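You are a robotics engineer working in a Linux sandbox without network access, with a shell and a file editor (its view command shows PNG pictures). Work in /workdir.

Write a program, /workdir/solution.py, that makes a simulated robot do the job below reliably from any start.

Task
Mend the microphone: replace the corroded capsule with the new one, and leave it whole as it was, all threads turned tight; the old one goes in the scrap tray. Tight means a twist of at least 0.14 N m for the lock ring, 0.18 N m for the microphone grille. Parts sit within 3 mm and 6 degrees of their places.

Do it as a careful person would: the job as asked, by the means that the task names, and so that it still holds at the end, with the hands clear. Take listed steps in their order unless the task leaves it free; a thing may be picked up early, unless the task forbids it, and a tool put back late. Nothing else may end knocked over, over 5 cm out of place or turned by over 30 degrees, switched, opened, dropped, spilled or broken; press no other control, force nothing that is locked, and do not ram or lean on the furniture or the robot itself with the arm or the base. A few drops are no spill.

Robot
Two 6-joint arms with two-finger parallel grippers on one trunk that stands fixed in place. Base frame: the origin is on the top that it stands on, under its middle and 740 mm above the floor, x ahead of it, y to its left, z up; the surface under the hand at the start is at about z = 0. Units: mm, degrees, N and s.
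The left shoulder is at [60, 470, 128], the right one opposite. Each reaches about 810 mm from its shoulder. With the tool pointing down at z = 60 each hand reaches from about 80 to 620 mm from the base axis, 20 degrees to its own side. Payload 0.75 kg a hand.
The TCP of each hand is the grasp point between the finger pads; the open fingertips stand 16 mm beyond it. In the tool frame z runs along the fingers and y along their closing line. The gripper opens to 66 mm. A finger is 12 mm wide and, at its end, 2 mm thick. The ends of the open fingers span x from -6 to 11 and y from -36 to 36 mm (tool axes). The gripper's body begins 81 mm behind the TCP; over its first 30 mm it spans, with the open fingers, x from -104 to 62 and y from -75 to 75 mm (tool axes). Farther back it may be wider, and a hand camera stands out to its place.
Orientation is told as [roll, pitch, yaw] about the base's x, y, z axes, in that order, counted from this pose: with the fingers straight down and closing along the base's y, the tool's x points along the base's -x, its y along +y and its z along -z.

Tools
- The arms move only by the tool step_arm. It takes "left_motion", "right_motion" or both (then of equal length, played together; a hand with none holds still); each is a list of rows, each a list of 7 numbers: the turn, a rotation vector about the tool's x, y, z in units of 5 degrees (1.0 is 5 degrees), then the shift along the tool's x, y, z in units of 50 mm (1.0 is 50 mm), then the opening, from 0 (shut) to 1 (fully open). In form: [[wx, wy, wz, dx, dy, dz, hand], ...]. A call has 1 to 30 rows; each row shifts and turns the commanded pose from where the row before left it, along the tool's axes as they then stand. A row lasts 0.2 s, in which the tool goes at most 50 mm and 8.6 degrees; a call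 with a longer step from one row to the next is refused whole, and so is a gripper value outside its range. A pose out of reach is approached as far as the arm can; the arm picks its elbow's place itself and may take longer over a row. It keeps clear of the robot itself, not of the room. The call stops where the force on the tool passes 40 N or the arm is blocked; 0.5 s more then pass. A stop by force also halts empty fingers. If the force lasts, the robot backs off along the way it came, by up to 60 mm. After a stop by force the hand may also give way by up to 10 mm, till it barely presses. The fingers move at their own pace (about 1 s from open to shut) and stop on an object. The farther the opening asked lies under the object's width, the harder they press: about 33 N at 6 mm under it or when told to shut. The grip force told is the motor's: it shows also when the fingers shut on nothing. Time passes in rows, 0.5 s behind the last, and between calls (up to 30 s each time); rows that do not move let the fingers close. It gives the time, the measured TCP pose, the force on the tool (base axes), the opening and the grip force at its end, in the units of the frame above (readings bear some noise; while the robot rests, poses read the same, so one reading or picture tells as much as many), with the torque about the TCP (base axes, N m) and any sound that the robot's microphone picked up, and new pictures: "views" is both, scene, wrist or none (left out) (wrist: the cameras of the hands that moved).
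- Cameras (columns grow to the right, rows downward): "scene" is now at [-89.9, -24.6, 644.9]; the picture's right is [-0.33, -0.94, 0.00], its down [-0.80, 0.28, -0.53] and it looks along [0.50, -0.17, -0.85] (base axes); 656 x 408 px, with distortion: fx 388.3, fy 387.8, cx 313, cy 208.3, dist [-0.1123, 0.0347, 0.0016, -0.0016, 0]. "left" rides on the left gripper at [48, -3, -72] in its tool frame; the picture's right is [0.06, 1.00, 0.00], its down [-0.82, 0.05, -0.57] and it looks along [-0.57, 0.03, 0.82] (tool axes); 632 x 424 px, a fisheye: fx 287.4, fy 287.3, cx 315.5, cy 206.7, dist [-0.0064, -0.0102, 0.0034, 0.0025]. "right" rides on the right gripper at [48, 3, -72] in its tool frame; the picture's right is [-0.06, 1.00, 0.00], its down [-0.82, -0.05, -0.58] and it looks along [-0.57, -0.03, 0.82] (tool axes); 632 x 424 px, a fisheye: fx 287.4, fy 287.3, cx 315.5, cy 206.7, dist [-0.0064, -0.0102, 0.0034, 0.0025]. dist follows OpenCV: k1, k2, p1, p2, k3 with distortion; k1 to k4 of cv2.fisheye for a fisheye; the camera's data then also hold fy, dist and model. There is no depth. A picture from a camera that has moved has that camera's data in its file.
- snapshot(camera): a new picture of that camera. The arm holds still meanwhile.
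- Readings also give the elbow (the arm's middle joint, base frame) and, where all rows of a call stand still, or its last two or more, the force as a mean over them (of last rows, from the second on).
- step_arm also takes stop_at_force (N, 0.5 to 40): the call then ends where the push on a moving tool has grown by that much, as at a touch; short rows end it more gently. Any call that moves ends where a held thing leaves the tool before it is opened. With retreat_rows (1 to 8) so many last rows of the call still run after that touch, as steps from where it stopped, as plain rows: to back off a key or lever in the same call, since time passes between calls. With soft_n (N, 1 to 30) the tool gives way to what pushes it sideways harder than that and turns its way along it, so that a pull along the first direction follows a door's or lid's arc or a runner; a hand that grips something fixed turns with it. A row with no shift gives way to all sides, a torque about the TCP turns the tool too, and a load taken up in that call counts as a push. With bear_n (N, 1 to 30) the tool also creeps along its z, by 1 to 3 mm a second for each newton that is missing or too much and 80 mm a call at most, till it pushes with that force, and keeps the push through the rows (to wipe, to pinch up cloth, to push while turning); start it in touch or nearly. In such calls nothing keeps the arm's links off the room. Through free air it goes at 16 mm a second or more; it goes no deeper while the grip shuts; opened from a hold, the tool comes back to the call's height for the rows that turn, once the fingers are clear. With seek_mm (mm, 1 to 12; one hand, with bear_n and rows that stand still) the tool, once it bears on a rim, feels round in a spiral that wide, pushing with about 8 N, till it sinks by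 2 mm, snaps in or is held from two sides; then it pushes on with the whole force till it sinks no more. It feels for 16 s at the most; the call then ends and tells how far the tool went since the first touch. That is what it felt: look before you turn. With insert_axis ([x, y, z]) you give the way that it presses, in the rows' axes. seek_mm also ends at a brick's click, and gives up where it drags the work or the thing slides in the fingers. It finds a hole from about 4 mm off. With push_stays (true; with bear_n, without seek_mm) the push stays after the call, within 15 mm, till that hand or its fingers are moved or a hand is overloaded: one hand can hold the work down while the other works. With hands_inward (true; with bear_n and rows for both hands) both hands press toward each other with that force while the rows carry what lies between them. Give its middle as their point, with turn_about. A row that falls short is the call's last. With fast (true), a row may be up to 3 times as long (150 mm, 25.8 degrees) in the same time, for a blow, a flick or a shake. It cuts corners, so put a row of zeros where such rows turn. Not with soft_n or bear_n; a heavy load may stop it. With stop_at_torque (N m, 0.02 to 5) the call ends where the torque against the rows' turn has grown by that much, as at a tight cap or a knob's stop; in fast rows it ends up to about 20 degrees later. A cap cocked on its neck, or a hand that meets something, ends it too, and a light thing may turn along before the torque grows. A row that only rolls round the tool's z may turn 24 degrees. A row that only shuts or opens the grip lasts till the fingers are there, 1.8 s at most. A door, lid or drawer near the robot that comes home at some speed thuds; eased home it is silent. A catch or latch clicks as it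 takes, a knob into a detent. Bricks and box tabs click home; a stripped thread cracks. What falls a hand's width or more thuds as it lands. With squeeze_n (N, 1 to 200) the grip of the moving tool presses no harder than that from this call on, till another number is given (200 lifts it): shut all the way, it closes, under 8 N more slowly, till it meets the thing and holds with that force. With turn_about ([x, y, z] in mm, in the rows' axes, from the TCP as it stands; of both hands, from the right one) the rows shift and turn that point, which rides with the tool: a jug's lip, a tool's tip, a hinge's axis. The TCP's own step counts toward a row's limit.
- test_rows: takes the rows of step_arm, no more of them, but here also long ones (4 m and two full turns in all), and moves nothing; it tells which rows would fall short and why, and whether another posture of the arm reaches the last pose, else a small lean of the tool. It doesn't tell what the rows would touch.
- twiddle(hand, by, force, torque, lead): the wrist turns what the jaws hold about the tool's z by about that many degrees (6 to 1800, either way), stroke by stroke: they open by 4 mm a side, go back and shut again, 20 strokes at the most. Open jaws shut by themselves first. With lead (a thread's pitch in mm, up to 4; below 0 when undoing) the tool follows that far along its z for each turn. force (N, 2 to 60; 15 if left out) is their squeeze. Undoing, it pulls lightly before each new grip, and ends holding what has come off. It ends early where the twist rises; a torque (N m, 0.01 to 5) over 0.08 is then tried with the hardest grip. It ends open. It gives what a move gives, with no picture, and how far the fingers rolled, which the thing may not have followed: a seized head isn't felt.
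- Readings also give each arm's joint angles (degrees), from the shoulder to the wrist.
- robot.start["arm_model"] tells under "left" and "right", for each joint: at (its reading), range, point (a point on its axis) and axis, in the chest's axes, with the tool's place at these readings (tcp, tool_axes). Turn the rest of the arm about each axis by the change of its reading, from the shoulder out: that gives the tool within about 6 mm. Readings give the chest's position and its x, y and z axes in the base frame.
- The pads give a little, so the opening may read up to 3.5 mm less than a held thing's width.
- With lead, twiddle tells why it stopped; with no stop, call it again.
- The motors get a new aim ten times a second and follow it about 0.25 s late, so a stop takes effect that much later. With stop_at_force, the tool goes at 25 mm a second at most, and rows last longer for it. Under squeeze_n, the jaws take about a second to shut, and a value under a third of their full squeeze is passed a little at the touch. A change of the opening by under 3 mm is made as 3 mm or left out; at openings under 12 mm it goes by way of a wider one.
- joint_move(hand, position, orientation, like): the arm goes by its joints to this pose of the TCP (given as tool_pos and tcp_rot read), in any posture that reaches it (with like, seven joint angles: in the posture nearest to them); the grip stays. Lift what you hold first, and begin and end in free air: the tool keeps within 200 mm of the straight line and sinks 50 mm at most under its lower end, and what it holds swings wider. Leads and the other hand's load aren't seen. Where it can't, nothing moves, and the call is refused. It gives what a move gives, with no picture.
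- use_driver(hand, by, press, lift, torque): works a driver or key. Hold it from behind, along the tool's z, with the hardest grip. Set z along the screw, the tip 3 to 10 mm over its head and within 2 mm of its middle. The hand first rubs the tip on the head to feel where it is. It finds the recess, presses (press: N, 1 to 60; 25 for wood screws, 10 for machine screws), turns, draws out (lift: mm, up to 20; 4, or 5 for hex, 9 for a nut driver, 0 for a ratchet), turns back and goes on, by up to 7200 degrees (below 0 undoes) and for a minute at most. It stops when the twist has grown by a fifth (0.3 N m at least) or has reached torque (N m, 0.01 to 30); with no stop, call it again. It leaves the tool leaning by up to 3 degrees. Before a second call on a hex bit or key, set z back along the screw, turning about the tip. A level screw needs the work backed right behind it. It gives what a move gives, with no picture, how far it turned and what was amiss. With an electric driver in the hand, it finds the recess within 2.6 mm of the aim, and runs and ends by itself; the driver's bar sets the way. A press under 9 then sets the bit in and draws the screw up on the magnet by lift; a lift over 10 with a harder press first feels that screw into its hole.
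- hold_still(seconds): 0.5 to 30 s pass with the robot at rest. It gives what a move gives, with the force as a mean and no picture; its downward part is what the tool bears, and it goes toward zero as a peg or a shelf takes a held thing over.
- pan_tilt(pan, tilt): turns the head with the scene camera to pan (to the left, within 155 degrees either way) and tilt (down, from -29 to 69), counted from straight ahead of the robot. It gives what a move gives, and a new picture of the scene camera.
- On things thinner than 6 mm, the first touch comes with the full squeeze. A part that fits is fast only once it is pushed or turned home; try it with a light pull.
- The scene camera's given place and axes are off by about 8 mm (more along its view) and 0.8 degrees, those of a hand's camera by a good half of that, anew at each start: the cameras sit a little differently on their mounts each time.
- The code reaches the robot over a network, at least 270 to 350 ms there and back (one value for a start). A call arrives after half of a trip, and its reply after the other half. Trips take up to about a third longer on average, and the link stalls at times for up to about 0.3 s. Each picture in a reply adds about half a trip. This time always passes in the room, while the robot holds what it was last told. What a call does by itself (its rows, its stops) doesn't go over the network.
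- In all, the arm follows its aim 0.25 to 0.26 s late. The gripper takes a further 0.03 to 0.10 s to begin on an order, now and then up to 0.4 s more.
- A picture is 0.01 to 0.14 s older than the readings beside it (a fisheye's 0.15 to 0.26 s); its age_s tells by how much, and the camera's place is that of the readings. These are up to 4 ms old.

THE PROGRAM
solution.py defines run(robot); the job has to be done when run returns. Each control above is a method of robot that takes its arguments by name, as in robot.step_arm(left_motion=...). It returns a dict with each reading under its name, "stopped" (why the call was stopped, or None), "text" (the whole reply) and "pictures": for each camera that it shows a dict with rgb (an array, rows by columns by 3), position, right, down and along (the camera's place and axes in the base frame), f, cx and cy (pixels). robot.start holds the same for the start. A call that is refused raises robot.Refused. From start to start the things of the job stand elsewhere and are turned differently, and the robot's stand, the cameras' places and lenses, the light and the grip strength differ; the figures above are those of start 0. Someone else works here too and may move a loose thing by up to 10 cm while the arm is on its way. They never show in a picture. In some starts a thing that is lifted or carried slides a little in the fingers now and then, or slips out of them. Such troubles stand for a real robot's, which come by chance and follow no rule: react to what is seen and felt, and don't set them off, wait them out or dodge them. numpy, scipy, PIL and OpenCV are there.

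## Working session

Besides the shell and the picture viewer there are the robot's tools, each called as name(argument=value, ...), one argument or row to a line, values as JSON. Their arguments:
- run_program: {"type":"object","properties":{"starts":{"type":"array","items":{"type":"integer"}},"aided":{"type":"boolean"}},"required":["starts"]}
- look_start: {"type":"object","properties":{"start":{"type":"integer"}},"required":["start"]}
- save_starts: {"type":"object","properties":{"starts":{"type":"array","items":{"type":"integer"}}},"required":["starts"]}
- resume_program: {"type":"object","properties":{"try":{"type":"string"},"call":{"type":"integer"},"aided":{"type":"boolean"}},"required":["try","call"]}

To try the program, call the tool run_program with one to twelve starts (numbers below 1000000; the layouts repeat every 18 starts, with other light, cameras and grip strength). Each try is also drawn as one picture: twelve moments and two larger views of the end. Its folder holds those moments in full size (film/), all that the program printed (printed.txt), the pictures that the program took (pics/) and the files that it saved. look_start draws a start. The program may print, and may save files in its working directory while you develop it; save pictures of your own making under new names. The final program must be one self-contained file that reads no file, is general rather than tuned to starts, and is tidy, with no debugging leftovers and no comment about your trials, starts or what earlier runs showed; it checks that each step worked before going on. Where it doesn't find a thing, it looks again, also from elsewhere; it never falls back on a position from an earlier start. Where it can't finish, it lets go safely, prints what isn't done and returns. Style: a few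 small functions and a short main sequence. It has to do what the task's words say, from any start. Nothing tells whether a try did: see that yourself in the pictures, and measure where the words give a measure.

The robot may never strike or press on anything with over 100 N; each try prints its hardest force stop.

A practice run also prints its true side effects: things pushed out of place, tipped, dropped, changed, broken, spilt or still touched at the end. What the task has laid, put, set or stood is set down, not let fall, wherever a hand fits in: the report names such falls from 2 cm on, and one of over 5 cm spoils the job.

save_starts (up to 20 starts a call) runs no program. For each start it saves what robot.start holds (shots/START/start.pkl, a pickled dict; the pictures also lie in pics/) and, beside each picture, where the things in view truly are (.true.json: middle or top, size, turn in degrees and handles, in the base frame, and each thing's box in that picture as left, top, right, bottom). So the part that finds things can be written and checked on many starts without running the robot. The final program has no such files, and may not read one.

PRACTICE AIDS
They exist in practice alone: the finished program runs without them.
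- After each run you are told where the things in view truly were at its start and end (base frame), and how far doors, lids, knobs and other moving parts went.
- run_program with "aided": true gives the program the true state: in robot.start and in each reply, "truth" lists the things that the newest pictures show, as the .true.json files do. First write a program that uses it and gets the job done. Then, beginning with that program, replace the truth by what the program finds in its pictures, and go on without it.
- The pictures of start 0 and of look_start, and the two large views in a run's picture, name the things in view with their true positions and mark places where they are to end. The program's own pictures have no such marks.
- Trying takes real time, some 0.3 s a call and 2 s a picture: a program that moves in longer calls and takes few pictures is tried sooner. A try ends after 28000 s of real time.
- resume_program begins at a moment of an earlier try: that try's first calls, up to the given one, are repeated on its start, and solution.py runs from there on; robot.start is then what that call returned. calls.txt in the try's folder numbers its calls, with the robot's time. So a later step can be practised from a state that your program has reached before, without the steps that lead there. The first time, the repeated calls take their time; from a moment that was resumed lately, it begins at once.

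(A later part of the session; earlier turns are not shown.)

```bash
cd /workdir; cat src/f_job.py
```

```text
# ---------------------------------------------------------------- taking and putting

SLANTS = (0, -15, -30, -45)


def hand_points(opening):
    """Points on the outside of a hand, in its tool's axes."""
    fingers = [(x, side * (opening / 2 + 3 + 35 * t), 16 - 97 * t)
               for t in np.linspace(0, 1, 6) for x in (-6 - 10 * t, 11 + 10 * t) for side in (-1, 1)]
    body = [(x, y, z) for x in np.linspace(-104, 62, 8) for y in np.linspace(-75, 75, 7) for z in (-81, -120)
            if np.hypot(x, y) < 112]
    return np.vstack([fingers, body, [(70, 0, -65)], circle(45, -170, 8), circle(45, -220, 8)])


class Grasp(NamedTuple):
    """A held part's foot and axis in the tool's axes, and what the jaws read on it."""
    foot: np.ndarray
    axis: np.ndarray
    width: float


def slanted(part, slant):
    """The grasp round a part's side in which its top leans toward the camera by an angle."""
    axis = np.array([np.sin(np.radians(slant)), 0, -np.cos(np.radians(slant))])
    return Grasp([0, 0, 9] - axis * (part.hold - 9), axis, part.width)


def grasps(part, before, after):
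    """Grasps, best first, that serve to bring a part from one tilt to another."""
    for extra, sign in product((*SLANTS, 30, 45) if before == after else (0,), (1, -1) if before == 90 else (1,)):
        yield slanted(part, sign * ((before + after) / 2 + extra))
    if before == after == 90 and part.height < 50:
        yield from (Grasp(np.array([0, -sign * part.height / 2, 9]), np.array([0, sign, 0.0]), part.height - 2) for sign in (1, -1))


def hand_for(bench, arm, part, grasp, foot, axis, like=None):
    """The easiest hand pose that has a held part at a place."""
    middle, options = foot + axis * part.height / 2, []
    steep = 0.97 if part.pitch and apart(foot, bench.mic) < 20 else 0.55
    for spin in range(0, 360, 10):
        axes = frame_of(axis) @ turn(UP * spin) @ frame_of(grasp.axis).T
        if axes[2, 2] < -steep and abs(axes[2, 1]) < (part.radius - 8) / 35:
            p = foot - axes @ grasp.foot
            gap = bench.clearance(part, middle, p + hand_points(grasp.width + 18) @ axes.T)
            away = np.linalg.norm(turn_of((arm.down(p, 0) if like is None else like).T @ axes))
            if gap > part.margin - (0 if like is None else 5):
                options.append((away + (10 * max(0, 20 - gap) + 100 * abs(axes[2, 1])) * (like is None), p, axes))
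    for _, p, axes in sorted(options, key=lambda option: option[0]):
        if all(arm.solve(at, axes, 36 if like is None else 22) is not None for at in (p, level(p, max(SAFE, p[2] + HOVER)))):
            return p, axes
    raise Setback(f"no hand pose suits the {part.name}")


def suits(bench, arm, part, grasp, foot, axis):
    with suppress(Setback):
        return hand_for(bench, arm, part, grasp, foot, axis)


def rests(bench, arm, part, spots, tilt):
    """Ways to set a part down at some spots: upright, or else so that it can be righted from there."""
    for spot in spots:
        if tilt == 0:
            yield spot, UP
        elif tilt == 180 and suits(bench, arm, part, slanted(part, 135), spot + UP * part.height, -UP):
            yield spot + UP * part.height, -UP
        for heading in (0, 30, -30, 60, -60, 90, -90) * (tilt == 90):
            axis = turn(UP * (arm.bearing(spot) + heading)) @ [-1.0, 0, 0]
            foot = spot + UP * part.radius - axis * part.height / 2
            if suits(bench, arm, part, slanted(part, 45), foot, axis):
                yield foot, axis


def carries(bench, part, goal):
    """Carries that bring a part toward standing at a goal, best first: arm, grasp and the places it may go to."""
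    arms = [part.holder] if part.holder else bench.nearest_arms(part.foot)
    tilt, takers = 90 - 90 * round(part.axis[2]), []
    if not (tilt or part.holder or part.askew):
        yield from ((arm, slanted(part, slant), [(goal, UP)]) for slant in SLANTS for arm in arms)
        arms = bench.nearest_arms(goal)
        takers = arms[:1]
    for after, arm in product(sorted({max(tilt - 90, 0), tilt}), arms):
        spots = [spot for spot in bench.free_spots({arm, *takers}, part, part.foot)
                 if all(any(suits(bench, taker, part, slanted(part, slant), spot, UP) for slant in SLANTS) for taker in takers)]
        for grasp in [part.grasp] if part.holder else grasps(part, tilt, after):
            yield arm, grasp, rests(bench, arm, part, spots, after)


def plan_carry(bench, part, goal):
    """The best carry that a hand can do; each second pick that fails moves on to another arm or grasp."""
    plans, choice = {}, part.misses // 2
    for arm, grasp, places in carries(bench, part, goal):
        if (arm, *grasp.axis) not in plans and (part.holder or suits(bench, arm, part, grasp, part.foot, part.axis)):
            if place := next((place for place in places if suits(bench, arm, part, grasp, *place)), None):
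                plans[arm, *grasp.axis] = arm, grasp, *place
            if len(plans) > choice:
                break
    if not plans:
        part.known, part.misses, part.margin = False, part.misses + 1, max(part.margin - 4, -6)
        raise Setback(f"no hand can get at the {part.name}")
    return list(plans.values())[choice % len(plans)]


def hover(p, axes, at_mic):
    """The place to look from before a hand goes down; a slanted one draws back to see the microphone's foot."""
    return p + UP * HOVER - level(axes[:, 2], 0) * (p[2] + HOVER) * at_mic


def close_on(arm, part, squeeze):
    """Shut the fingers on a part; gives how much wider than its grasp they stay."""
    excess = arm.grip(0, squeeze_n=squeeze) - part.grasp.width
    show(arm, 'closed on ' + part.name)  # dbg
    if not -part.give() < excess < 5:
        raise Setback(f"the fingers missed the {part.name}")
    return excess


def grip_true(arm, part):
    """Grip a part across two of its flats and without squashing it, if a few tries allow."""
    flat = part.flat * (part.grasp.axis[2] < -0.99)
    for _ in range(3):
        if -3 < close_on(arm, part, part.squeeze) < (1 if flat else 5):
            return
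        arm.grip(part.grasp.width + 12)
        arm.roll(-np.copysign(flat / 4, arm.twist()))
    close_on(arm, part, part.squeeze)


def pick(bench, arm, part, grasp):
    """Take a part from the bench or off the microphone."""
    p, axes = hand_for(bench, arm, part, grasp, part.foot, part.axis)
    arm.opening, part.grasp, part.known, part.misses = min(1.0, (grasp.width + 20) / 66), grasp, False, part.misses + 1
    arm.travel(hover(p, axes, part.mounted), axes)
    (bench.sight_mounted if part.mounted else bench.sight_part)(arm.look(), part)
    p, axes = hand_for(bench, arm, part, grasp, part.foot, part.axis, like=axes)
    half = part.height / 2 if part.axis[2] else part.radius
    p[2] += max(0, part.middle()[2] - half + 2.5 - (p + hand_points(grasp.width) @ axes.T)[:, 2].min())
    arm.settle(level(p, part.middle()[2] + half + 22), axes, 2.0)
    if not arm.descend(p, axes, 16.0):
        raise Setback(f"the hand met something on its way to the {part.name}")
    if part.mounted and part.pitch:
        unscrew(bench, arm, part)
    else:
        arm.settle(p, axes, 0.8, 8)
        grip_true(arm, part)
        p, axes = arm.pose()
        foot = axes.T @ (part.foot - p)
        axis = axes.T @ part.axis
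        foot[1], axis[1] = grasp.foot[1], grasp.axis[1]
        part.grasp = Grasp(foot, unit(axis), grasp.width)
    part.holder, part.misses, part.margin = arm, 0, MARGIN
    part.laid = part.inspected = False
    if part.mounted:
        part.mounted = False
        arm.rise(bench.mic_top() + 6 + part.hold, 14.0)


def sight_held(view, part):
    """Check that a part is still in the fingers, and measure a ring that has slid in them."""
    (p, axes), grasp = view.tool, part.grasp
    if part.holder.width() < grasp.width - part.give() - 1:
        part.foot, part.holder = level(p, 0), None
        raise Setback(f"the {part.name} slipped out")
    ways = np.r_[np.c_[axes.T, np.zeros((3, 3))], [[0, 0, 0, *axes[:, 1]]]]
    quality, foot, axis = fit_round([view], part.marks(), view.in_hand(grasp.foot), axes @ grasp.axis, ways, (12, 6, 3, 2))
    foot, axis = axes.T @ (foot - p), axes.T @ axis
    dbg('   in hand', part.name, round(quality, 2), 'shift', foot - grasp.foot, 'pitch', np.degrees(np.arcsin(np.cross(grasp.axis, axis)[1])).round(1), truth_in_hand(view, part))  # dbg
    if len(part.marks()) > 1 and quality > 0.65:
        part.grasp = Grasp(foot, axis, grasp.width)


def lower(arm, p, axes, rise, within):
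    """Ease a held part down from a height, and anew a little aside while it catches; gives how far above its place it stays."""
    for aside in product((0, 2, -2), (0, 2, -2), (0,)):
        at = p + aside
        arm.settle(at + UP * rise, axes, within, 10)
        show(arm, 'entry')  # dbg
        with suppress(Setback):
            if arm.descend(at + UP * 2, axes, 6.0):
                arm.move(at - UP / 2, axes, 4.0)
        show(arm, f'lowered {arm.pose()[0][2] - p[2]:.1f}')  # dbg
        if arm.pose()[0][2] < p[2] + 6:
            break
    return arm.pose()[0][2] - p[2]


def hook_on(bench, arm, part, axes):
    """Hook a soft sock over the capsule's edge, swing it upright and let it slide down between the fingers."""
    for aside, above, lean in ((5, 9, 18), (5, -1, 18), (-2, -2.5, 10), (-1, -7, 0)):
        leant = turn(axes[:, 1] * -lean) @ axes
        p = level(bench.mic, bench.mic_top() + above) + np.cross(UP, axes[:, 1]) * aside - leant @ part.grasp.foot
        if above > 0:
            arm.settle(p, leant, 0.6, 10)
        else:
            with suppress(Setback):
                arm.move(p, leant, 3.0)
                arm.learn_sag()
    show(arm, 'hooked')  # dbg
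    arm.grip(part.width + 6)


def smooth_down(bench, arm, part):
    """Pinch a soft part that hangs on the microphone and stroke it down, from another side each time, till it is seen to sit."""
    p = level(bench.mic, part.seat + part.hold)
    for twist in (90, 0, 45, -45):
        axes, arm.opening = arm.down(p, twist), 1.0
        arm.travel(p + UP * HOVER, axes)
        arm.settle(p + UP * 38, axes, 2.0)
        with suppress(Setback):
            if arm.descend(p + UP * 10, axes, 15.0):
                arm.settle(p + UP * 10, axes, 1.0)
                arm.grip(0, squeeze_n=1)
                arm.move(p, axes, 3.0)
                show(arm, 'stroked')  # dbg
                arm.grip(part.width + 6)
        arm.grip(66)
        arm.rise(p[2] + HOVER)
        if bench.sight_mounted(arm.look(), part):
            return True
    return False


def feel_for(bench, part):
    """Shut the fingers round the microphone's top, where a part may have caught askew, and keep it if it is there."""
    arm, p = bench.nearest_arms(bench.mic)[0], level(bench.mic, part.seat + part.hold + 10)
    axes, arm.opening, part.grasp = arm.down(p, 0), 1.0, slanted(part, 0)
    bench.use(arm)
    arm.travel(p + UP * HOVER, axes)
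    arm.settle(p + UP * 38, axes, 2.0)
    with suppress(Setback):
        if arm.descend(p, axes):
            arm.settle(p, axes, 1.0)
            close_on(arm, part, part.squeeze)
            part.holder, part.axis = arm, UP
    if not part.holder:
        arm.grip(66)
    arm.rise(p[2] + HOVER, 14.0)


def put(bench, part, foot, axis):
    """Set a held part down, on the microphone or elsewhere, and see that it is there."""
    arm, on_mic, righted = part.holder, apart(foot, bench.mic) < 20, part.axis[2] < 0.9 < axis[2]
    p, axes = hand_for(bench, arm, part, part.grasp, foot, axis)
    arm.travel(hover(p, axes, on_mic), axes)
    view = arm.look()
    sight_held(view, part)
    if on_mic:
        bench.sight_mic(view, (12, 6, 3, 2))
        foot = level(bench.mic, foot[2])
    elif bench.in_tray(foot):
        bench.sight_tray(view)
    p, axes = hand_for(bench, arm, part, part.grasp, foot, axis, like=axes)
    if on_mic and part.soft:
        hook_on(bench, arm, part, axes)
    elif on_mic and lower(arm, p, axes, bench.mic_top() + 7 - foot[2], 0.6) > part.leeway:
        raise Setback(f"the {part.name} doesn't go onto the microphone")
    elif not on_mic and lower(arm, p, axes, 12, 3.0) > 15:
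        bench.room[apart(BENCH, foot) < 30], bench.in_doubt = 0, True
        raise Setback(f"something lies under the {part.name}")
    arm.grip(part.grasp.width + 20)
    part.foot, part.axis, part.mounted, part.holder, part.askew, part.laid = foot, axis, on_mic, None, False, True
    if on_mic and part.pitch:
        screw(bench, arm, part)
    arm.rise(p[2] + HOVER)
    if on_mic and axes[2, 2] > -0.97:
        arm.move(hover(p, axes, on_mic), axes, 25.0)
    if not on_mic:
        bench.sight_part(arm.look(), part)
    elif not (smooth_down(bench, arm, part) if part.soft else bench.sight_mounted(arm.look(), part)):
        raise Setback(f"the {part.name} isn't seated")
    part.known = not righted


# ---------------------------------------------------------------- threads

def regrip(bench, arm, part, back, squeeze):
    """Let go, roll back by as many whole flats as an angle holds, and take the part again at its very middle.

    The hand then bears down a little, so that the microphone keeps its footing.
    """
    rise = np.clip(THREAD - part.wound, 0, THREAD) / 360 * part.pitch
    arm.grip(part.width + 17)
    arm.roll(int(back / part.flat) * part.flat)
    bench.sight_mic(arm.look())
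    arm.settle(level(bench.mic, part.seat + rise + part.hold), arm.down(bench.mic), 0.6, 12)
    close_on(arm, part, squeeze)
    p, axes = arm.pose()
    arm.move(p - UP * 1.5, axes)


def wind(arm, part, angle, **options):
    """Turn a held part clockwise, keeping count of how far down its thread it is; True if the twist stopped it."""
    before = arm.twist()
    stopped = arm.roll(-angle, **options)["stopped"]
    part.wound = max(part.wound + before - arm.twist(), 0)
    show(arm, f'wound {part.wound:.0f}')  # dbg
    return bool(stopped)


def comes_off(bench, arm, part):
    """Lift a part a little; if the microphone rises with it, set that down again."""
    close_on(arm, part, part.squeeze)
    p, axes = level(bench.mic, arm.pose()[0][2]), arm.down(bench.mic)
    arm.move(p + UP * 14, axes, 4.0)
    raised = fit_round([arm.look()], FOOT, bench.mic, ways=np.eye(6)[:3])[1][2]
    show(arm, f'pulled, foot at {raised:.1f}')  # dbg
    if raised < 2.5:
        arm.learn_sag()
        return True
    arm.move(p, axes, 4.0)
    part.wound = 180
    return False


def unscrew(bench, arm, part):
    """Undo a part stroke by stroke till it lifts off and the microphone stays standing."""
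    for stroke in range(8):
        regrip(bench, arm, part, -168 - arm.twist(), LIGHT if stroke else part.squeeze)
        if part.wound:
            if stroke == 0:
                wind(arm, part, -50, step=10)
            wind(arm, part, arm.twist() - 166, step=16, squeeze_n=LIGHT)
        if not part.wound and comes_off(bench, arm, part):
            return
    raise Unfinished(f"the {part.name} doesn't come off")


def tighten(bench, arm, part, idle):
    """Turn on in small steps with a firm grip; True if the twist shows the thread to be tight."""
    regrip(bench, arm, part, 90 * (arm.twist() < -135), part.squeeze)
    for _ in range(9):
        arm.roll(-3)
        twist = arm.read("ft_torque")[2] - idle
        show(arm, f'tighten {twist:.2f}')  # dbg
        if twist > part.twist + 0.18:
            break
    return twist > part.twist + 0.1


def screw(bench, arm, part):
    """Run a part down its thread with a light grip, then make it tight; one that binds early is not forced."""
    idle = []
    arm.settle(level(part.foot, part.foot[2] + part.hold), arm.down(bench.mic), 2.5)
    for _ in range(9):
        squeeze, step, limit = (MEDIUM, 8, 0.12) if part.wound > THREAD - 380 else (LIGHT, 12, 0.2)
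        regrip(bench, arm, part, 168 - arm.twist(), squeeze)
        if not wind(arm, part, arm.twist() + 162, rise=-part.pitch - 1.5, step=step, stop_at_torque=limit):
            idle.append(arm.read("ft_torque")[2])
        elif part.wound > THREAD - 280 and tighten(bench, arm, part, np.median(idle or [0.1])):
            arm.grip(part.width + 17)
            return
    raise Setback(f"the {part.name} doesn't run down its thread")


# ---------------------------------------------------------------- the job

def locate(bench, part):
    """Make sure of where a part is, with empty hands open; what isn't known is looked for."""
    if part.holder:
        with suppress(Setback):
            sight_held(part.holder.look(), part)
    for arm in bench.arms:
        if arm is not part.holder and arm.opening * 66 < part.width:
            arm.grip(part.width + 20)
        if apart(arm.pose()[0], bench.mic) < 30:
            arm.rise(SAFE, 14.0)
    if bench.in_doubt:
        bench.look_again(SURVEY[:3])
    if part.lost() and apart(part.foot, bench.mic) > 40:
        bench.inspect(part, part.foot)
    if part.lost():
        bench.search(part)
    if part.lost():
        feel_for(bench, part)
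    if part.lost():
        bench.search(part, leaning=True)
    if part.lost():
        raise Unfinished(f"the {part.name} can't be found")
    if part.mounted:
        part.foot = level(bench.mic, part.seat)


def bring(bench, part, goal, there):
    """Carry a part toward the place that goal() gives till it is seen to be there(), looking anew after each setback."""
    setback = None
    for tries_left in range(14, -1, -1):
        try:
            locate(bench, part)
            if part.known and there():
                return
            if not tries_left:
                break
            arm, grasp, foot, axis = plan_carry(bench, part, goal())
            dbg('CARRY', part.name, arm.side, 'end' if abs(grasp.axis[1]) > 0.5 else round(np.degrees(np.arctan2(grasp.axis[0], -grasp.axis[2]))), part.foot, part.axis, '->', foot, axis)  # dbg
            if not part.holder:
                bench.use(arm)
                pick(bench, arm, part, grasp)
            put(bench, part, foot, axis)
        except Setback as error:
            setback = error
            dbg('SETBACK', setback)  # dbg
            for arm in bench.arms: show(arm, 'setback')  # dbg
    raise Unfinished(f"the {part.name} can't be brought to its place: {setback}")


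def park(bench, part):
    bring(bench, part, lambda: next(bench.free_spots(bench.nearest_arms(bench.mic)[:1], part, bench.mic)),
          lambda: not (part.mounted or part.askew or bench.in_tray(part.middle())))


def scrap(bench, part):
    """One that has fallen into the tray is taken up again and set down, if a hand can get at it."""
    bring(bench, part, lambda: level(bench.tray, TRAY_FLOOR), lambda: bench.in_tray(part.middle()) and (part.laid or part.misses > 1))


def mount(bench, part):
    bring(bench, part, lambda: level(bench.mic, part.seat + 3.2 * part.pitch), lambda: part.mounted)


def withdraw(bench):
    """Set down what is still held, and take the hands away."""
    for part in bench.parts:
        if part.holder:
            with suppress(Unfinished):
                park(bench, part)
    for arm in bench.arms:
        with suppress(Setback):
            arm.grip(66)
            arm.rise(SAFE)
    with suppress(Setback):
        bench.use(None)


def run(robot):
    bench = Bench(robot)
    grille, foam, ring, old, new = bench.parts
    try:
        bench.start()
        for part in (grille, foam, ring):
            park(bench, part)
        scrap(bench, old)
        for part in (new, ring, foam, grille):
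            mount(bench, part)
        bench.in_doubt, old.known = True, False
        scrap(bench, old)
        print("Done: the new capsule is in, both threads are tight and the old capsule is in the scrap tray.")
    except (Unfinished, Setback, robot.Refused) as reason:
        print("Not done:", reason)
    withdraw(bench)
```

```bash
cd /workdir; cat src/head.txt src/e_bench.py; cat src/c_calibration.py
```

```text
"""Replace a microphone's corroded capsule.

The hand cameras are first calibrated on the bench's wood grain. Grille, foam sock and lock ring come off and are
parked, the old capsule goes to the scrap tray, and the new capsule and the parked parts go on in reverse order.
Each step is checked by sight or by feel; after a setback the part is looked for and the step is tried again.
"""
# ---------------------------------------------------------------- what is where

SURVEY = [(200, 220, 280, -90, 0, 0), (250, 170, 230, -20, -15, 0), (280, 170, 240, -165, -10, 0),
          (300, 290, 140, -130, 0, 0), (130, 290, 130, -70, -10, 0), (170, 200, 250, -90, -35, 0),
          (200, 190, 230, -90, 0, 25), (220, 250, 220, -90, 20, -25), (220, 230, 260, -120, -15, -20)]
SECOND_SURVEY = [(x + 50, y, z + 20, *angles) for x, y, z, *angles in SURVEY]
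REST = (230, 330, 260, -70, 0, 0)
MAT_TOP, HOLDER_FLOOR, TRAY_FLOOR, SOCKET_TOP = 8.5, 11.0, 4.0, 120.0


class Unfinished(Exception):
    """The job can't be brought to its end."""


class Bench:
    """The arms, and what they have seen of the things on the bench."""

    def __init__(self, robot):
        self.link = Link(robot)
        self.arms = [Arm(self.link, side) for side in ("left", "right")]
        self.parts = make_parts()
        self.mic = self.tray = None
        self.in_doubt = True

    def play_both(self, rows, **options):
        count = max(1, *map(len, rows))
        rows = [own + [[0.0] * 6 + [arm.opening]] * (count - len(own)) for arm, own in zip(self.arms, rows)]
        for first in range(0, count, 30):
            reply = self.link.step(left_motion=rows[0][first:first + 30], right_motion=rows[1][first:first + 30], **options)
            if reply["stopped"]:
                for arm in self.arms:
                    arm.aim = arm.read_pose()
                break
        return reply

    def pose_both(self, x, y, z, yaw, lean, sway):
        goals = [arm.solve(np.array([x, y * arm.sign, z], float), pointing(yaw * arm.sign, lean, sway * arm.sign)) for arm in self.arms]
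        self.play_both([[] if goal is None else arm.rows_to(goal) for arm, goal in zip(self.arms, goals)])

    def survey(self, poses):
        """Pictures from both hands at some mirrored poses."""
        views = []
        for pose in poses:
            self.pose_both(*pose)
            reply = self.play_both([[], []], views="wrist")
            views += [arm.view(reply) for arm in self.arms]
        self.pose_both(*REST)
        return views

    def start(self):
        views = self.survey(SURVEY)
        if not calibrate(self.arms, views):
            views += self.survey(SECOND_SURVEY)
            if not calibrate(self.arms, views):
                raise Unfinished("the hand cameras can't be calibrated")
        wood, mat = (4 * cv2.distanceTransform((share(views, colour, z) > 0.5).astype(np.uint8), cv2.DIST_L2, 5)
                     for colour, z in ((WOOD, 0), (MAT, MAT_TOP)))
        self.room, self.floor = np.maximum(wood, mat), np.where(mat > wood, MAT_TOP, 0.0)
        self.parts[-1].foot, self.parts[-1].mounted = blobs(views, BRASS, 12, 22)[0][0], False
        self.place_fixtures(views)
        if self.in_doubt:
            self.look_again(SECOND_SURVEY[:3])
        if self.mic is None or self.tray is None:
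            raise Unfinished("the microphone or the scrap tray can't be found")
        self.hide_others(views, None)
        self.first_views = views

    def place_fixtures(self, views):
        (mic, mic_score), (tray, tray_score) = blobs(views, GREY, 62, 8)[0], blobs(views, RED, 58, 12)[0]
        dbg('fixtures', mic, mic_score, tray, tray_score)  # dbg
        self.mic = mic if mic_score > 0.5 else self.mic
        self.tray = tray if tray_score > 0.35 else self.tray
        self.in_doubt = mic_score <= 0.5 or tray_score <= 0.35

    def use(self, arm):
        """Send the other arm out of the way."""
        for other in self.arms:
            p = np.array([REST[0], REST[1] * other.sign, REST[2]], float)
            if other is not arm and np.linalg.norm(other.pose()[0] - p) > 30:
                other.travel(p, pointing(REST[3] * other.sign))

    def nearest_arms(self, p):
        return sorted(self.arms, key=lambda arm: apart(arm.points[0], p))

    def in_tray(self, p):
        return apart(p, self.tray) < 48

    def floors(self, p):
        """The heights that a thing near a place may rest on."""
        mat = float((self.floor[apart(BENCH, p) < 45] > 0).mean())
        return [TRAY_FLOOR] if self.in_tray(p) else [0] * (mat < 0.6) + [MAT_TOP, HOLDER_FLOOR] * (mat > 0.05)

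    def mic_top(self):
        return max([SOCKET_TOP] + [part.seat + part.height + 4 * part.pitch for part in self.parts if part.mounted])

    def obstacles(self, but):
        """Upright cylinders that a hand has to keep clear of: place, radius and top."""
        loose = [(part.middle(), max(part.radius, part.height / 2), part.middle()[2] + part.height / 2 + 5)
                 for part in self.parts if part is not but and not part.mounted]
        return loose + BODY + [(self.mic, 27, self.mic_top()), (self.mic, 55, 14), (self.tray, 65, 30)]

    def clearance(self, part, place, points):
        """The gap between the points of a hand that works on a part at some place and everything else."""
        return min(np.maximum(apart(points, at) - radius, points[:, 2] - top).min()
                   for at, radius, top in self.obstacles(part) if apart(at, place) > max(15, radius - 17))

    def free_spots(self, arms, part, near):
        """Bare, roomy places within the easy reach of some arms, those near to a point first."""
        cost = apart(BENCH, near) + 20 * np.clip(44 - self.room, 0, None) + np.clip(60 - self.room, 0, None)
        cost += 20 * np.clip(abs(BENCH[..., 0] - 195) - 105, 0, None)
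        for arm in arms:
            reach = apart(BENCH, arm.points[0])
            cost += 20 * abs(reach - np.clip(reach, 250, 490 if len(arms) == 1 else 570))
        for at, radius, top in self.obstacles(part):
            cost += 10 * np.clip(radius + (120 if top > 100 else 65) - apart(BENCH, at), 0, None)
        worst = cost.min() + 400
        while cost.min() < worst:
            cell = np.unravel_index(cost.argmin(), cost.shape)
            cost[apart(BENCH, BENCH[cell]) < 45] = np.inf
            yield level(BENCH[cell], self.floor[cell])

    def sight_mic(self, view, reaches=(6, 3, 2)):
        quality, foot, _ = fit_round([view], FOOT, self.mic, reaches=reaches)
        dbg('   mic', foot[:2], 'moved', (foot - self.mic)[:2], round(quality, 2))  # dbg
        if quality < 0.3:
            self.in_doubt = True
            raise Setback("the microphone isn't where it was")
        self.mic = foot

    def sight_mounted(self, view, part):
        """Check that a part is on the microphone; True if it is down on its seat."""
        self.sight_mic(view, (12, 6, 3, 2))
        part.foot, part.axis, part.mounted = level(self.mic, part.seat), UP, True
        ways = np.c_[[unit(np.cross(UP, part.foot - view.place)), UP], np.zeros((2, 3))]
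        for rise in (0, 8, 16):
            quality, foot, _ = fit_round([view], part.marks(), part.foot + UP * rise, ways=ways, reaches=(6, 3, 2))
            score = likeness([view], part.skin, foot[None], UP)[0]
            dbg('   mounted', part.name, rise, 'likeness', round(score, 2), 'edges', round(quality, 2), foot - part.foot)  # dbg
            true = quality > part.crisp and apart(foot, self.mic) < 3 and foot[2] > part.seat - 4.5
            if score > part.alike and (true or part.soft):
                return true and foot[2] < part.seat + 4
        part.mounted = part.known = False
        raise Setback(f"the {part.name} isn't on the microphone")

    def sight_tray(self, view):
        floor = colours_at(view, np.array([self.tray + circle(radius, TRAY_FLOOR, 30) for radius in (20, 30)]))
        dbg('   tray', (floor == RED).mean(), (floor < ORANGE).mean())  # dbg
        if (floor < ORANGE).mean() > 0.15:
            self.in_doubt = True
            raise Setback("the scrap tray isn't where it was")

    def sight_part(self, view, part):
        """Measure a loose part before or after a hand is on it, and check which way up it is."""
        self.hide_others([view], part)
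        score, foot, axis = measure([view], part, part.middle(), part.axis, 14)
        flipped = measure([view], part, part.middle(), -part.axis, 14)[0] if round(part.axis[2]) else 0
        dbg('   part', part.name, 'score', round(score, 2), 'flipped', round(flipped, 2), foot, axis, 'moved', (foot - part.foot)[:2])  # dbg
        if score > max(part.plain, flipped - 0.2):
            part.foot, part.axis = foot, axis
        elif score < 0.4 * part.plain or part.axis[2] > 0.9 and not part.inspected:
            part.known = False
            raise Setback(f"the {part.name} isn't where it was")

    def hide_others(self, views, part):
        stem = [(22, 0), (22, SOCKET_TOP)]
        for view in views:
            for colour, shape, foot in ((GREY, FOOT[0][0], self.mic), (GREY, stem, self.mic), (BRASS, stem, self.mic), (GREY, MAST, 0 * UP)):
                hide(view, colour, shape, foot)
            for other in self.parts:
                if other is not part:
                    hide(view, other.colour, other.profile, level(self.mic, other.seat) if other.mounted else other.foot, other.axis)

    def viewpoints(self, arm, part, near):
        """Three hand poses that show a place from different sides, as close to it as there is room."""
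        poses = []
        for z, back in ((125, 0), (125, 70), (SAFE, 0), (SAFE, 110)):
            for axes in (arm.down(near, twist) for twist in range(-120, 121, 20)):
                p = level(near, z) + axes[:, 0] * back
                if self.clearance(part, near, p + hand_points(66) @ axes.T) > 15 and arm.solve(level(p, SAFE), axes, 36) is not None:
                    poses.append((p, axes))
            if len(poses) > 4:
                break
        return poses[::max((len(poses) - 1) // 2, 1)][:3]

    def inspect(self, part, near):
        """Look closely for a part at a place; gives the best guess at how it rests, and notes one that is sure."""
        arm, views = self.nearest_arms(near)[0], []
        self.use(arm)
        for p, axes in self.viewpoints(arm, part, near):
            with suppress(Setback):
                arm.travel(p, axes)
                views.append(arm.look())
        self.hide_others(views, part)
        score, foot, axis = rest_pose(views, part, near, self.floors(near)) if views else (0, near, UP)
        dbg('   inspect', part.name, near, '->', round(score, 2), foot, axis)  # dbg
        if score > part.plain:
            part.rests(foot, axis)
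        return score, foot, axis

    def look_again(self, poses):
        """Lift the hands and survey the bench, where things may have been moved."""
        for arm in self.arms:
            arm.rise(SAFE)
        self.use(None)
        views = self.survey(poses)
        self.place_fixtures(views)
        return views

    def search(self, part, leaning=False):
        """Look for a part anew, on the bench and on the microphone; one that may be leaning on something is taken on less evidence."""
        guesses = [(0, None, None)]
        for poses, count in ((SURVEY[:3], 1), (SURVEY, 4)):
            views = self.look_again(poses)
            self.hide_others(views, part)
            for near, strength in blobs(views, part.colour, part.radius, part.height / 2, count, self.first_views[:len(views)]):
                dbg('   blob', near, strength)  # dbg
                guess = strength > 0.1 and self.inspect(part, near)
                if part.known:
                    return
                guesses += [guess] if strength > 0.25 else []
            arm = self.nearest_arms(self.mic)[0]
            self.use(arm)
            arm.travel(level(self.mic, part.seat + part.hold + HOVER), arm.down(self.mic, 0))
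            with suppress(Setback):
                return self.sight_mounted(arm.look(), part)
        score, foot, axis = best(guesses)
        if leaning and score > part.plain / 2:
            part.rests(foot, axis, askew=True)


# ---------------------------------------------------------------- calibration on the bench's grain

def tints(view):
    """Log red over green, log green over blue and log brightness of each pixel."""
    logs = np.log(view.smooth + 4)
    return np.dstack([logs[..., 0] - logs[..., 1], logs[..., 1] - logs[..., 2], logs.mean(2)])


def wood_tint(views):
    """The bench's tints, each from the pixels in which it isn't burnt out."""
    grid = level_grid(0, 350, -300, 300, 0, 6.0)
    samples = np.vstack([view.sample(np.dstack([tints(view), view.smooth]), grid).reshape(-1, 6) for view in views])
    a, b, light = samples.T[:3]
    woody = (a > 0.03) & (a < 0.6) & (b > 0.2) & (b < 0.95) & (light > 3.7)
    return np.array([np.median(samples[woody & (samples[:, k + 3] < 250), k]) for k in range(3)])


def tint_gaps(view, shades):
    """How each pixel differs from the wood in some shades; a lack of red or green counts little where that is burnt out."""
    gaps = tints(view) - view.arm.wood - np.c_[shades, np.zeros(len(shades))].astype(np.float32)[:, None, None]
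    return np.where((view.smooth > [250, 250, 256]) & (gaps < 0), 0.3 * gaps, gaps)


def grain_marks(view):
    """Marks in the wood's grain as seen from above: places, descriptors and directions."""
    off = tint_gaps(view, [(0, 0)])[0]
    wood = ((abs(off[..., 0]) < 0.09) & (abs(off[..., 1]) < 0.16) & (off[..., 2] > -0.7)).astype(np.uint8)
    wood = cv2.erode(cv2.morphologyEx(wood, cv2.MORPH_OPEN, np.ones((7, 7))), np.ones((5, 5)))
    grid = level_grid(-60, 450, -380, 380, 0)
    seen = view.sample(np.dstack([np.log(view.rgb + 4.0), wood[..., None] * (view.smooth < 252)]).astype(np.float32), grid)
    light, masks = seen[..., :3], ((seen[..., 3:] > 0.99) & (unit(view.place - grid)[..., 2:] > 0.4)).astype(np.float32)

    def mean(image, mask, sigma):
        return blur(image * mask, sigma) / (blur(mask, sigma) + 1e-6)

    grain, mask = ((mean(light, masks, 1) - mean(light, masks, 4)) * masks).sum(2), masks.max(2)
    grain = np.clip(128 + 45 * grain / (np.sqrt(mean(grain ** 2, mask, 12)) + 1e-3), 15, 240).astype(np.uint8)
    finder = cv2.SIFT_create(2500, contrastThreshold=0.02, edgeThreshold=20)
    marks, looks = finder.detectAndCompute(grain, cv2.erode(mask.astype(np.uint8), np.ones((7, 7))))
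    places = np.array([[m.pt[1], m.pt[0], 0] for m in marks]).reshape(-1, 3) + grid[0, 0]
    return places, looks, np.array([m.angle for m in marks])


def shared_marks(first, second):
    """Places of the marks that two views have in common."""
    (a, a_looks, a_angles), (b, b_looks, b_angles) = first, second
    none = np.zeros((0, 3)), np.zeros((0, 3))
    if min(len(a), len(b)) < 50:
        return none
    gap = (a_looks ** 2).sum(1)[:, None] + (b_looks ** 2).sum(1) - 2 * a_looks @ b_looks.T
    near = cKDTree(a).sparse_distance_matrix(cKDTree(b), 65, output_type="ndarray")
    near = near[abs((a_angles[near["i"]] - b_angles[near["j"]] + 180) % 360 - 180) < 30]
    cost = np.full(gap.shape, 1e9, np.float32)
    cost[near["i"], near["j"]] = gap[near["i"], near["j"]]
    best, two = cost.argmin(1), np.partition(cost, 1, axis=1)
    clear = (two[:, 0] < 0.64 * two[:, 1]) & (two[:, 1] < 1e9)
    a, b = a[clear], b[best[clear]]
    if len(a) < 25:
        return none
    agree = cv2.findHomography(a[:, :2].copy(), b[:, :2].copy(), cv2.RANSAC, 2.0, maxIters=4000)[1].ravel() > 0
    return (a[agree], b[agree]) if agree.sum() >= 20 else none


def fingertip_corners(views):
    """Pixels of the two open fingertips' near corners, which stay put while all else changes."""
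    light = np.percentile([v.rgb.max(2) for v in views], 70, axis=0).astype(np.float32)
    light = cv2.resize(light, None, fx=4, fy=4, interpolation=cv2.INTER_CUBIC)
    corners = []
    for side, guess in zip((-1, 1), views[0].pixels(views[0].in_hand(FINGERTIPS))):
        left, top = np.maximum(4 * (guess - 75), 0).astype(int)
        patch = light[top:top + 600, left:left + 600]
        dark = patch < np.mean(np.percentile(patch, [3, 55]))
        outline = max(cv2.findContours(dark.astype(np.uint8), cv2.RETR_EXTERNAL, cv2.CHAIN_APPROX_NONE)[0], key=cv2.contourArea)
        outline = (outline[:, 0] + [left, top] + 0.5) / 4 - 0.5
        tip = outline[np.argmin(outline @ [0.6 * side, 1])]
        reach, inner = np.linalg.norm(outline - tip, axis=1), (outline - tip) @ [side, -0.6] < 0
        lines = [cv2.fitLine(outline[part].astype(np.float32), cv2.DIST_HUBER, 0, 0.01, 0.01).ravel()
                 for part in (inner & (reach > 3) & (reach < 17), ~inner & (reach > 6) & (reach < 35))]
        along = np.linalg.solve(np.c_[lines[0][:2], -lines[1][:2]], lines[1][2:] - lines[0][2:])[0]
        corners.append(lines[0][2:] + along * lines[0][:2])
    return np.array(corners)


def calibrate(arms, views):
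    """Find each arm's joint offsets and camera mount from how the grain lines up between views, if enough of it does."""
    own = [[v for v in views if v.arm is arm] for arm in arms]
    for arm, seen in zip(arms, own):
        arm.wood = wood_tint(seen)
    marks = [grain_marks(v) for v in views]
    pairs = []
    for i in range(len(views)):
        for j in range(i):
            a, b = shared_marks(marks[i], marks[j])
            keep = np.linspace(0, len(a) - 1, min(len(a), 50)).astype(int)
            pairs += [(i, j, *(unit(x - views[n].place) @ views[n].axes for n, x in ((i, a[k]), (j, b[k])))) for k in keep]
    if min(sum(arm in (views[i].arm, views[j].arm) for i, j, *_ in pairs) for arm in arms) < 600:
        return False
    first, second, first_rays, second_rays = map(np.array, zip(*pairs))
    tips = [(vs[0], fingertip_corners(vs)) for vs in own]
    mounts = [arm.mount for arm in arms]
    spread = np.tile([1.0, 0.5, 0.5, 2.5, 1.0, 2.5, 4, 4, 4, 0.4, 0.4, 0.4], len(arms))

    def apply(x):
        for arm, (place, axes), part in zip(arms, mounts, x.reshape(-1, 12)):
            arm.offsets, arm.mount = part[:6], (place + part[6:9], turn(part[9:]) @ axes)
        for view in views:
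            view.arm.place_camera(view)

    def misses(x):
        apply(x)
        places, axes = np.array([v.place for v in views]), np.array([v.axes for v in views])
        sights = [(places[n], np.einsum("kij,kj->ki", axes[n], rays)) for n, rays in ((first, first_rays), (second, second_rays))]
        out = []
        for (eye, ray), (other_eye, other_ray) in (sights, sights[::-1]):
            out.append(unit(eye - ray * (eye[:, 2] / ray[:, 2])[:, None] - other_eye) - other_ray)
        return np.r_[200 * np.ravel(out), np.ravel([v.pixels(v.in_hand(FINGERTIPS)) - seen for v, seen in tips]), x / spread]

    x = np.zeros(len(spread))
    for scale in (3.0, 0.5):
        x = least_squares(misses, x, loss="cauchy", f_scale=scale, x_scale=spread, max_nfev=25).x
    apply(x)
    dbg('calibration', np.median(abs(misses(x)[:-len(x)])), len(pairs), [(a.offsets.round(1), a.mount[0].round(1)) for a in arms])  # dbg
    return True
```

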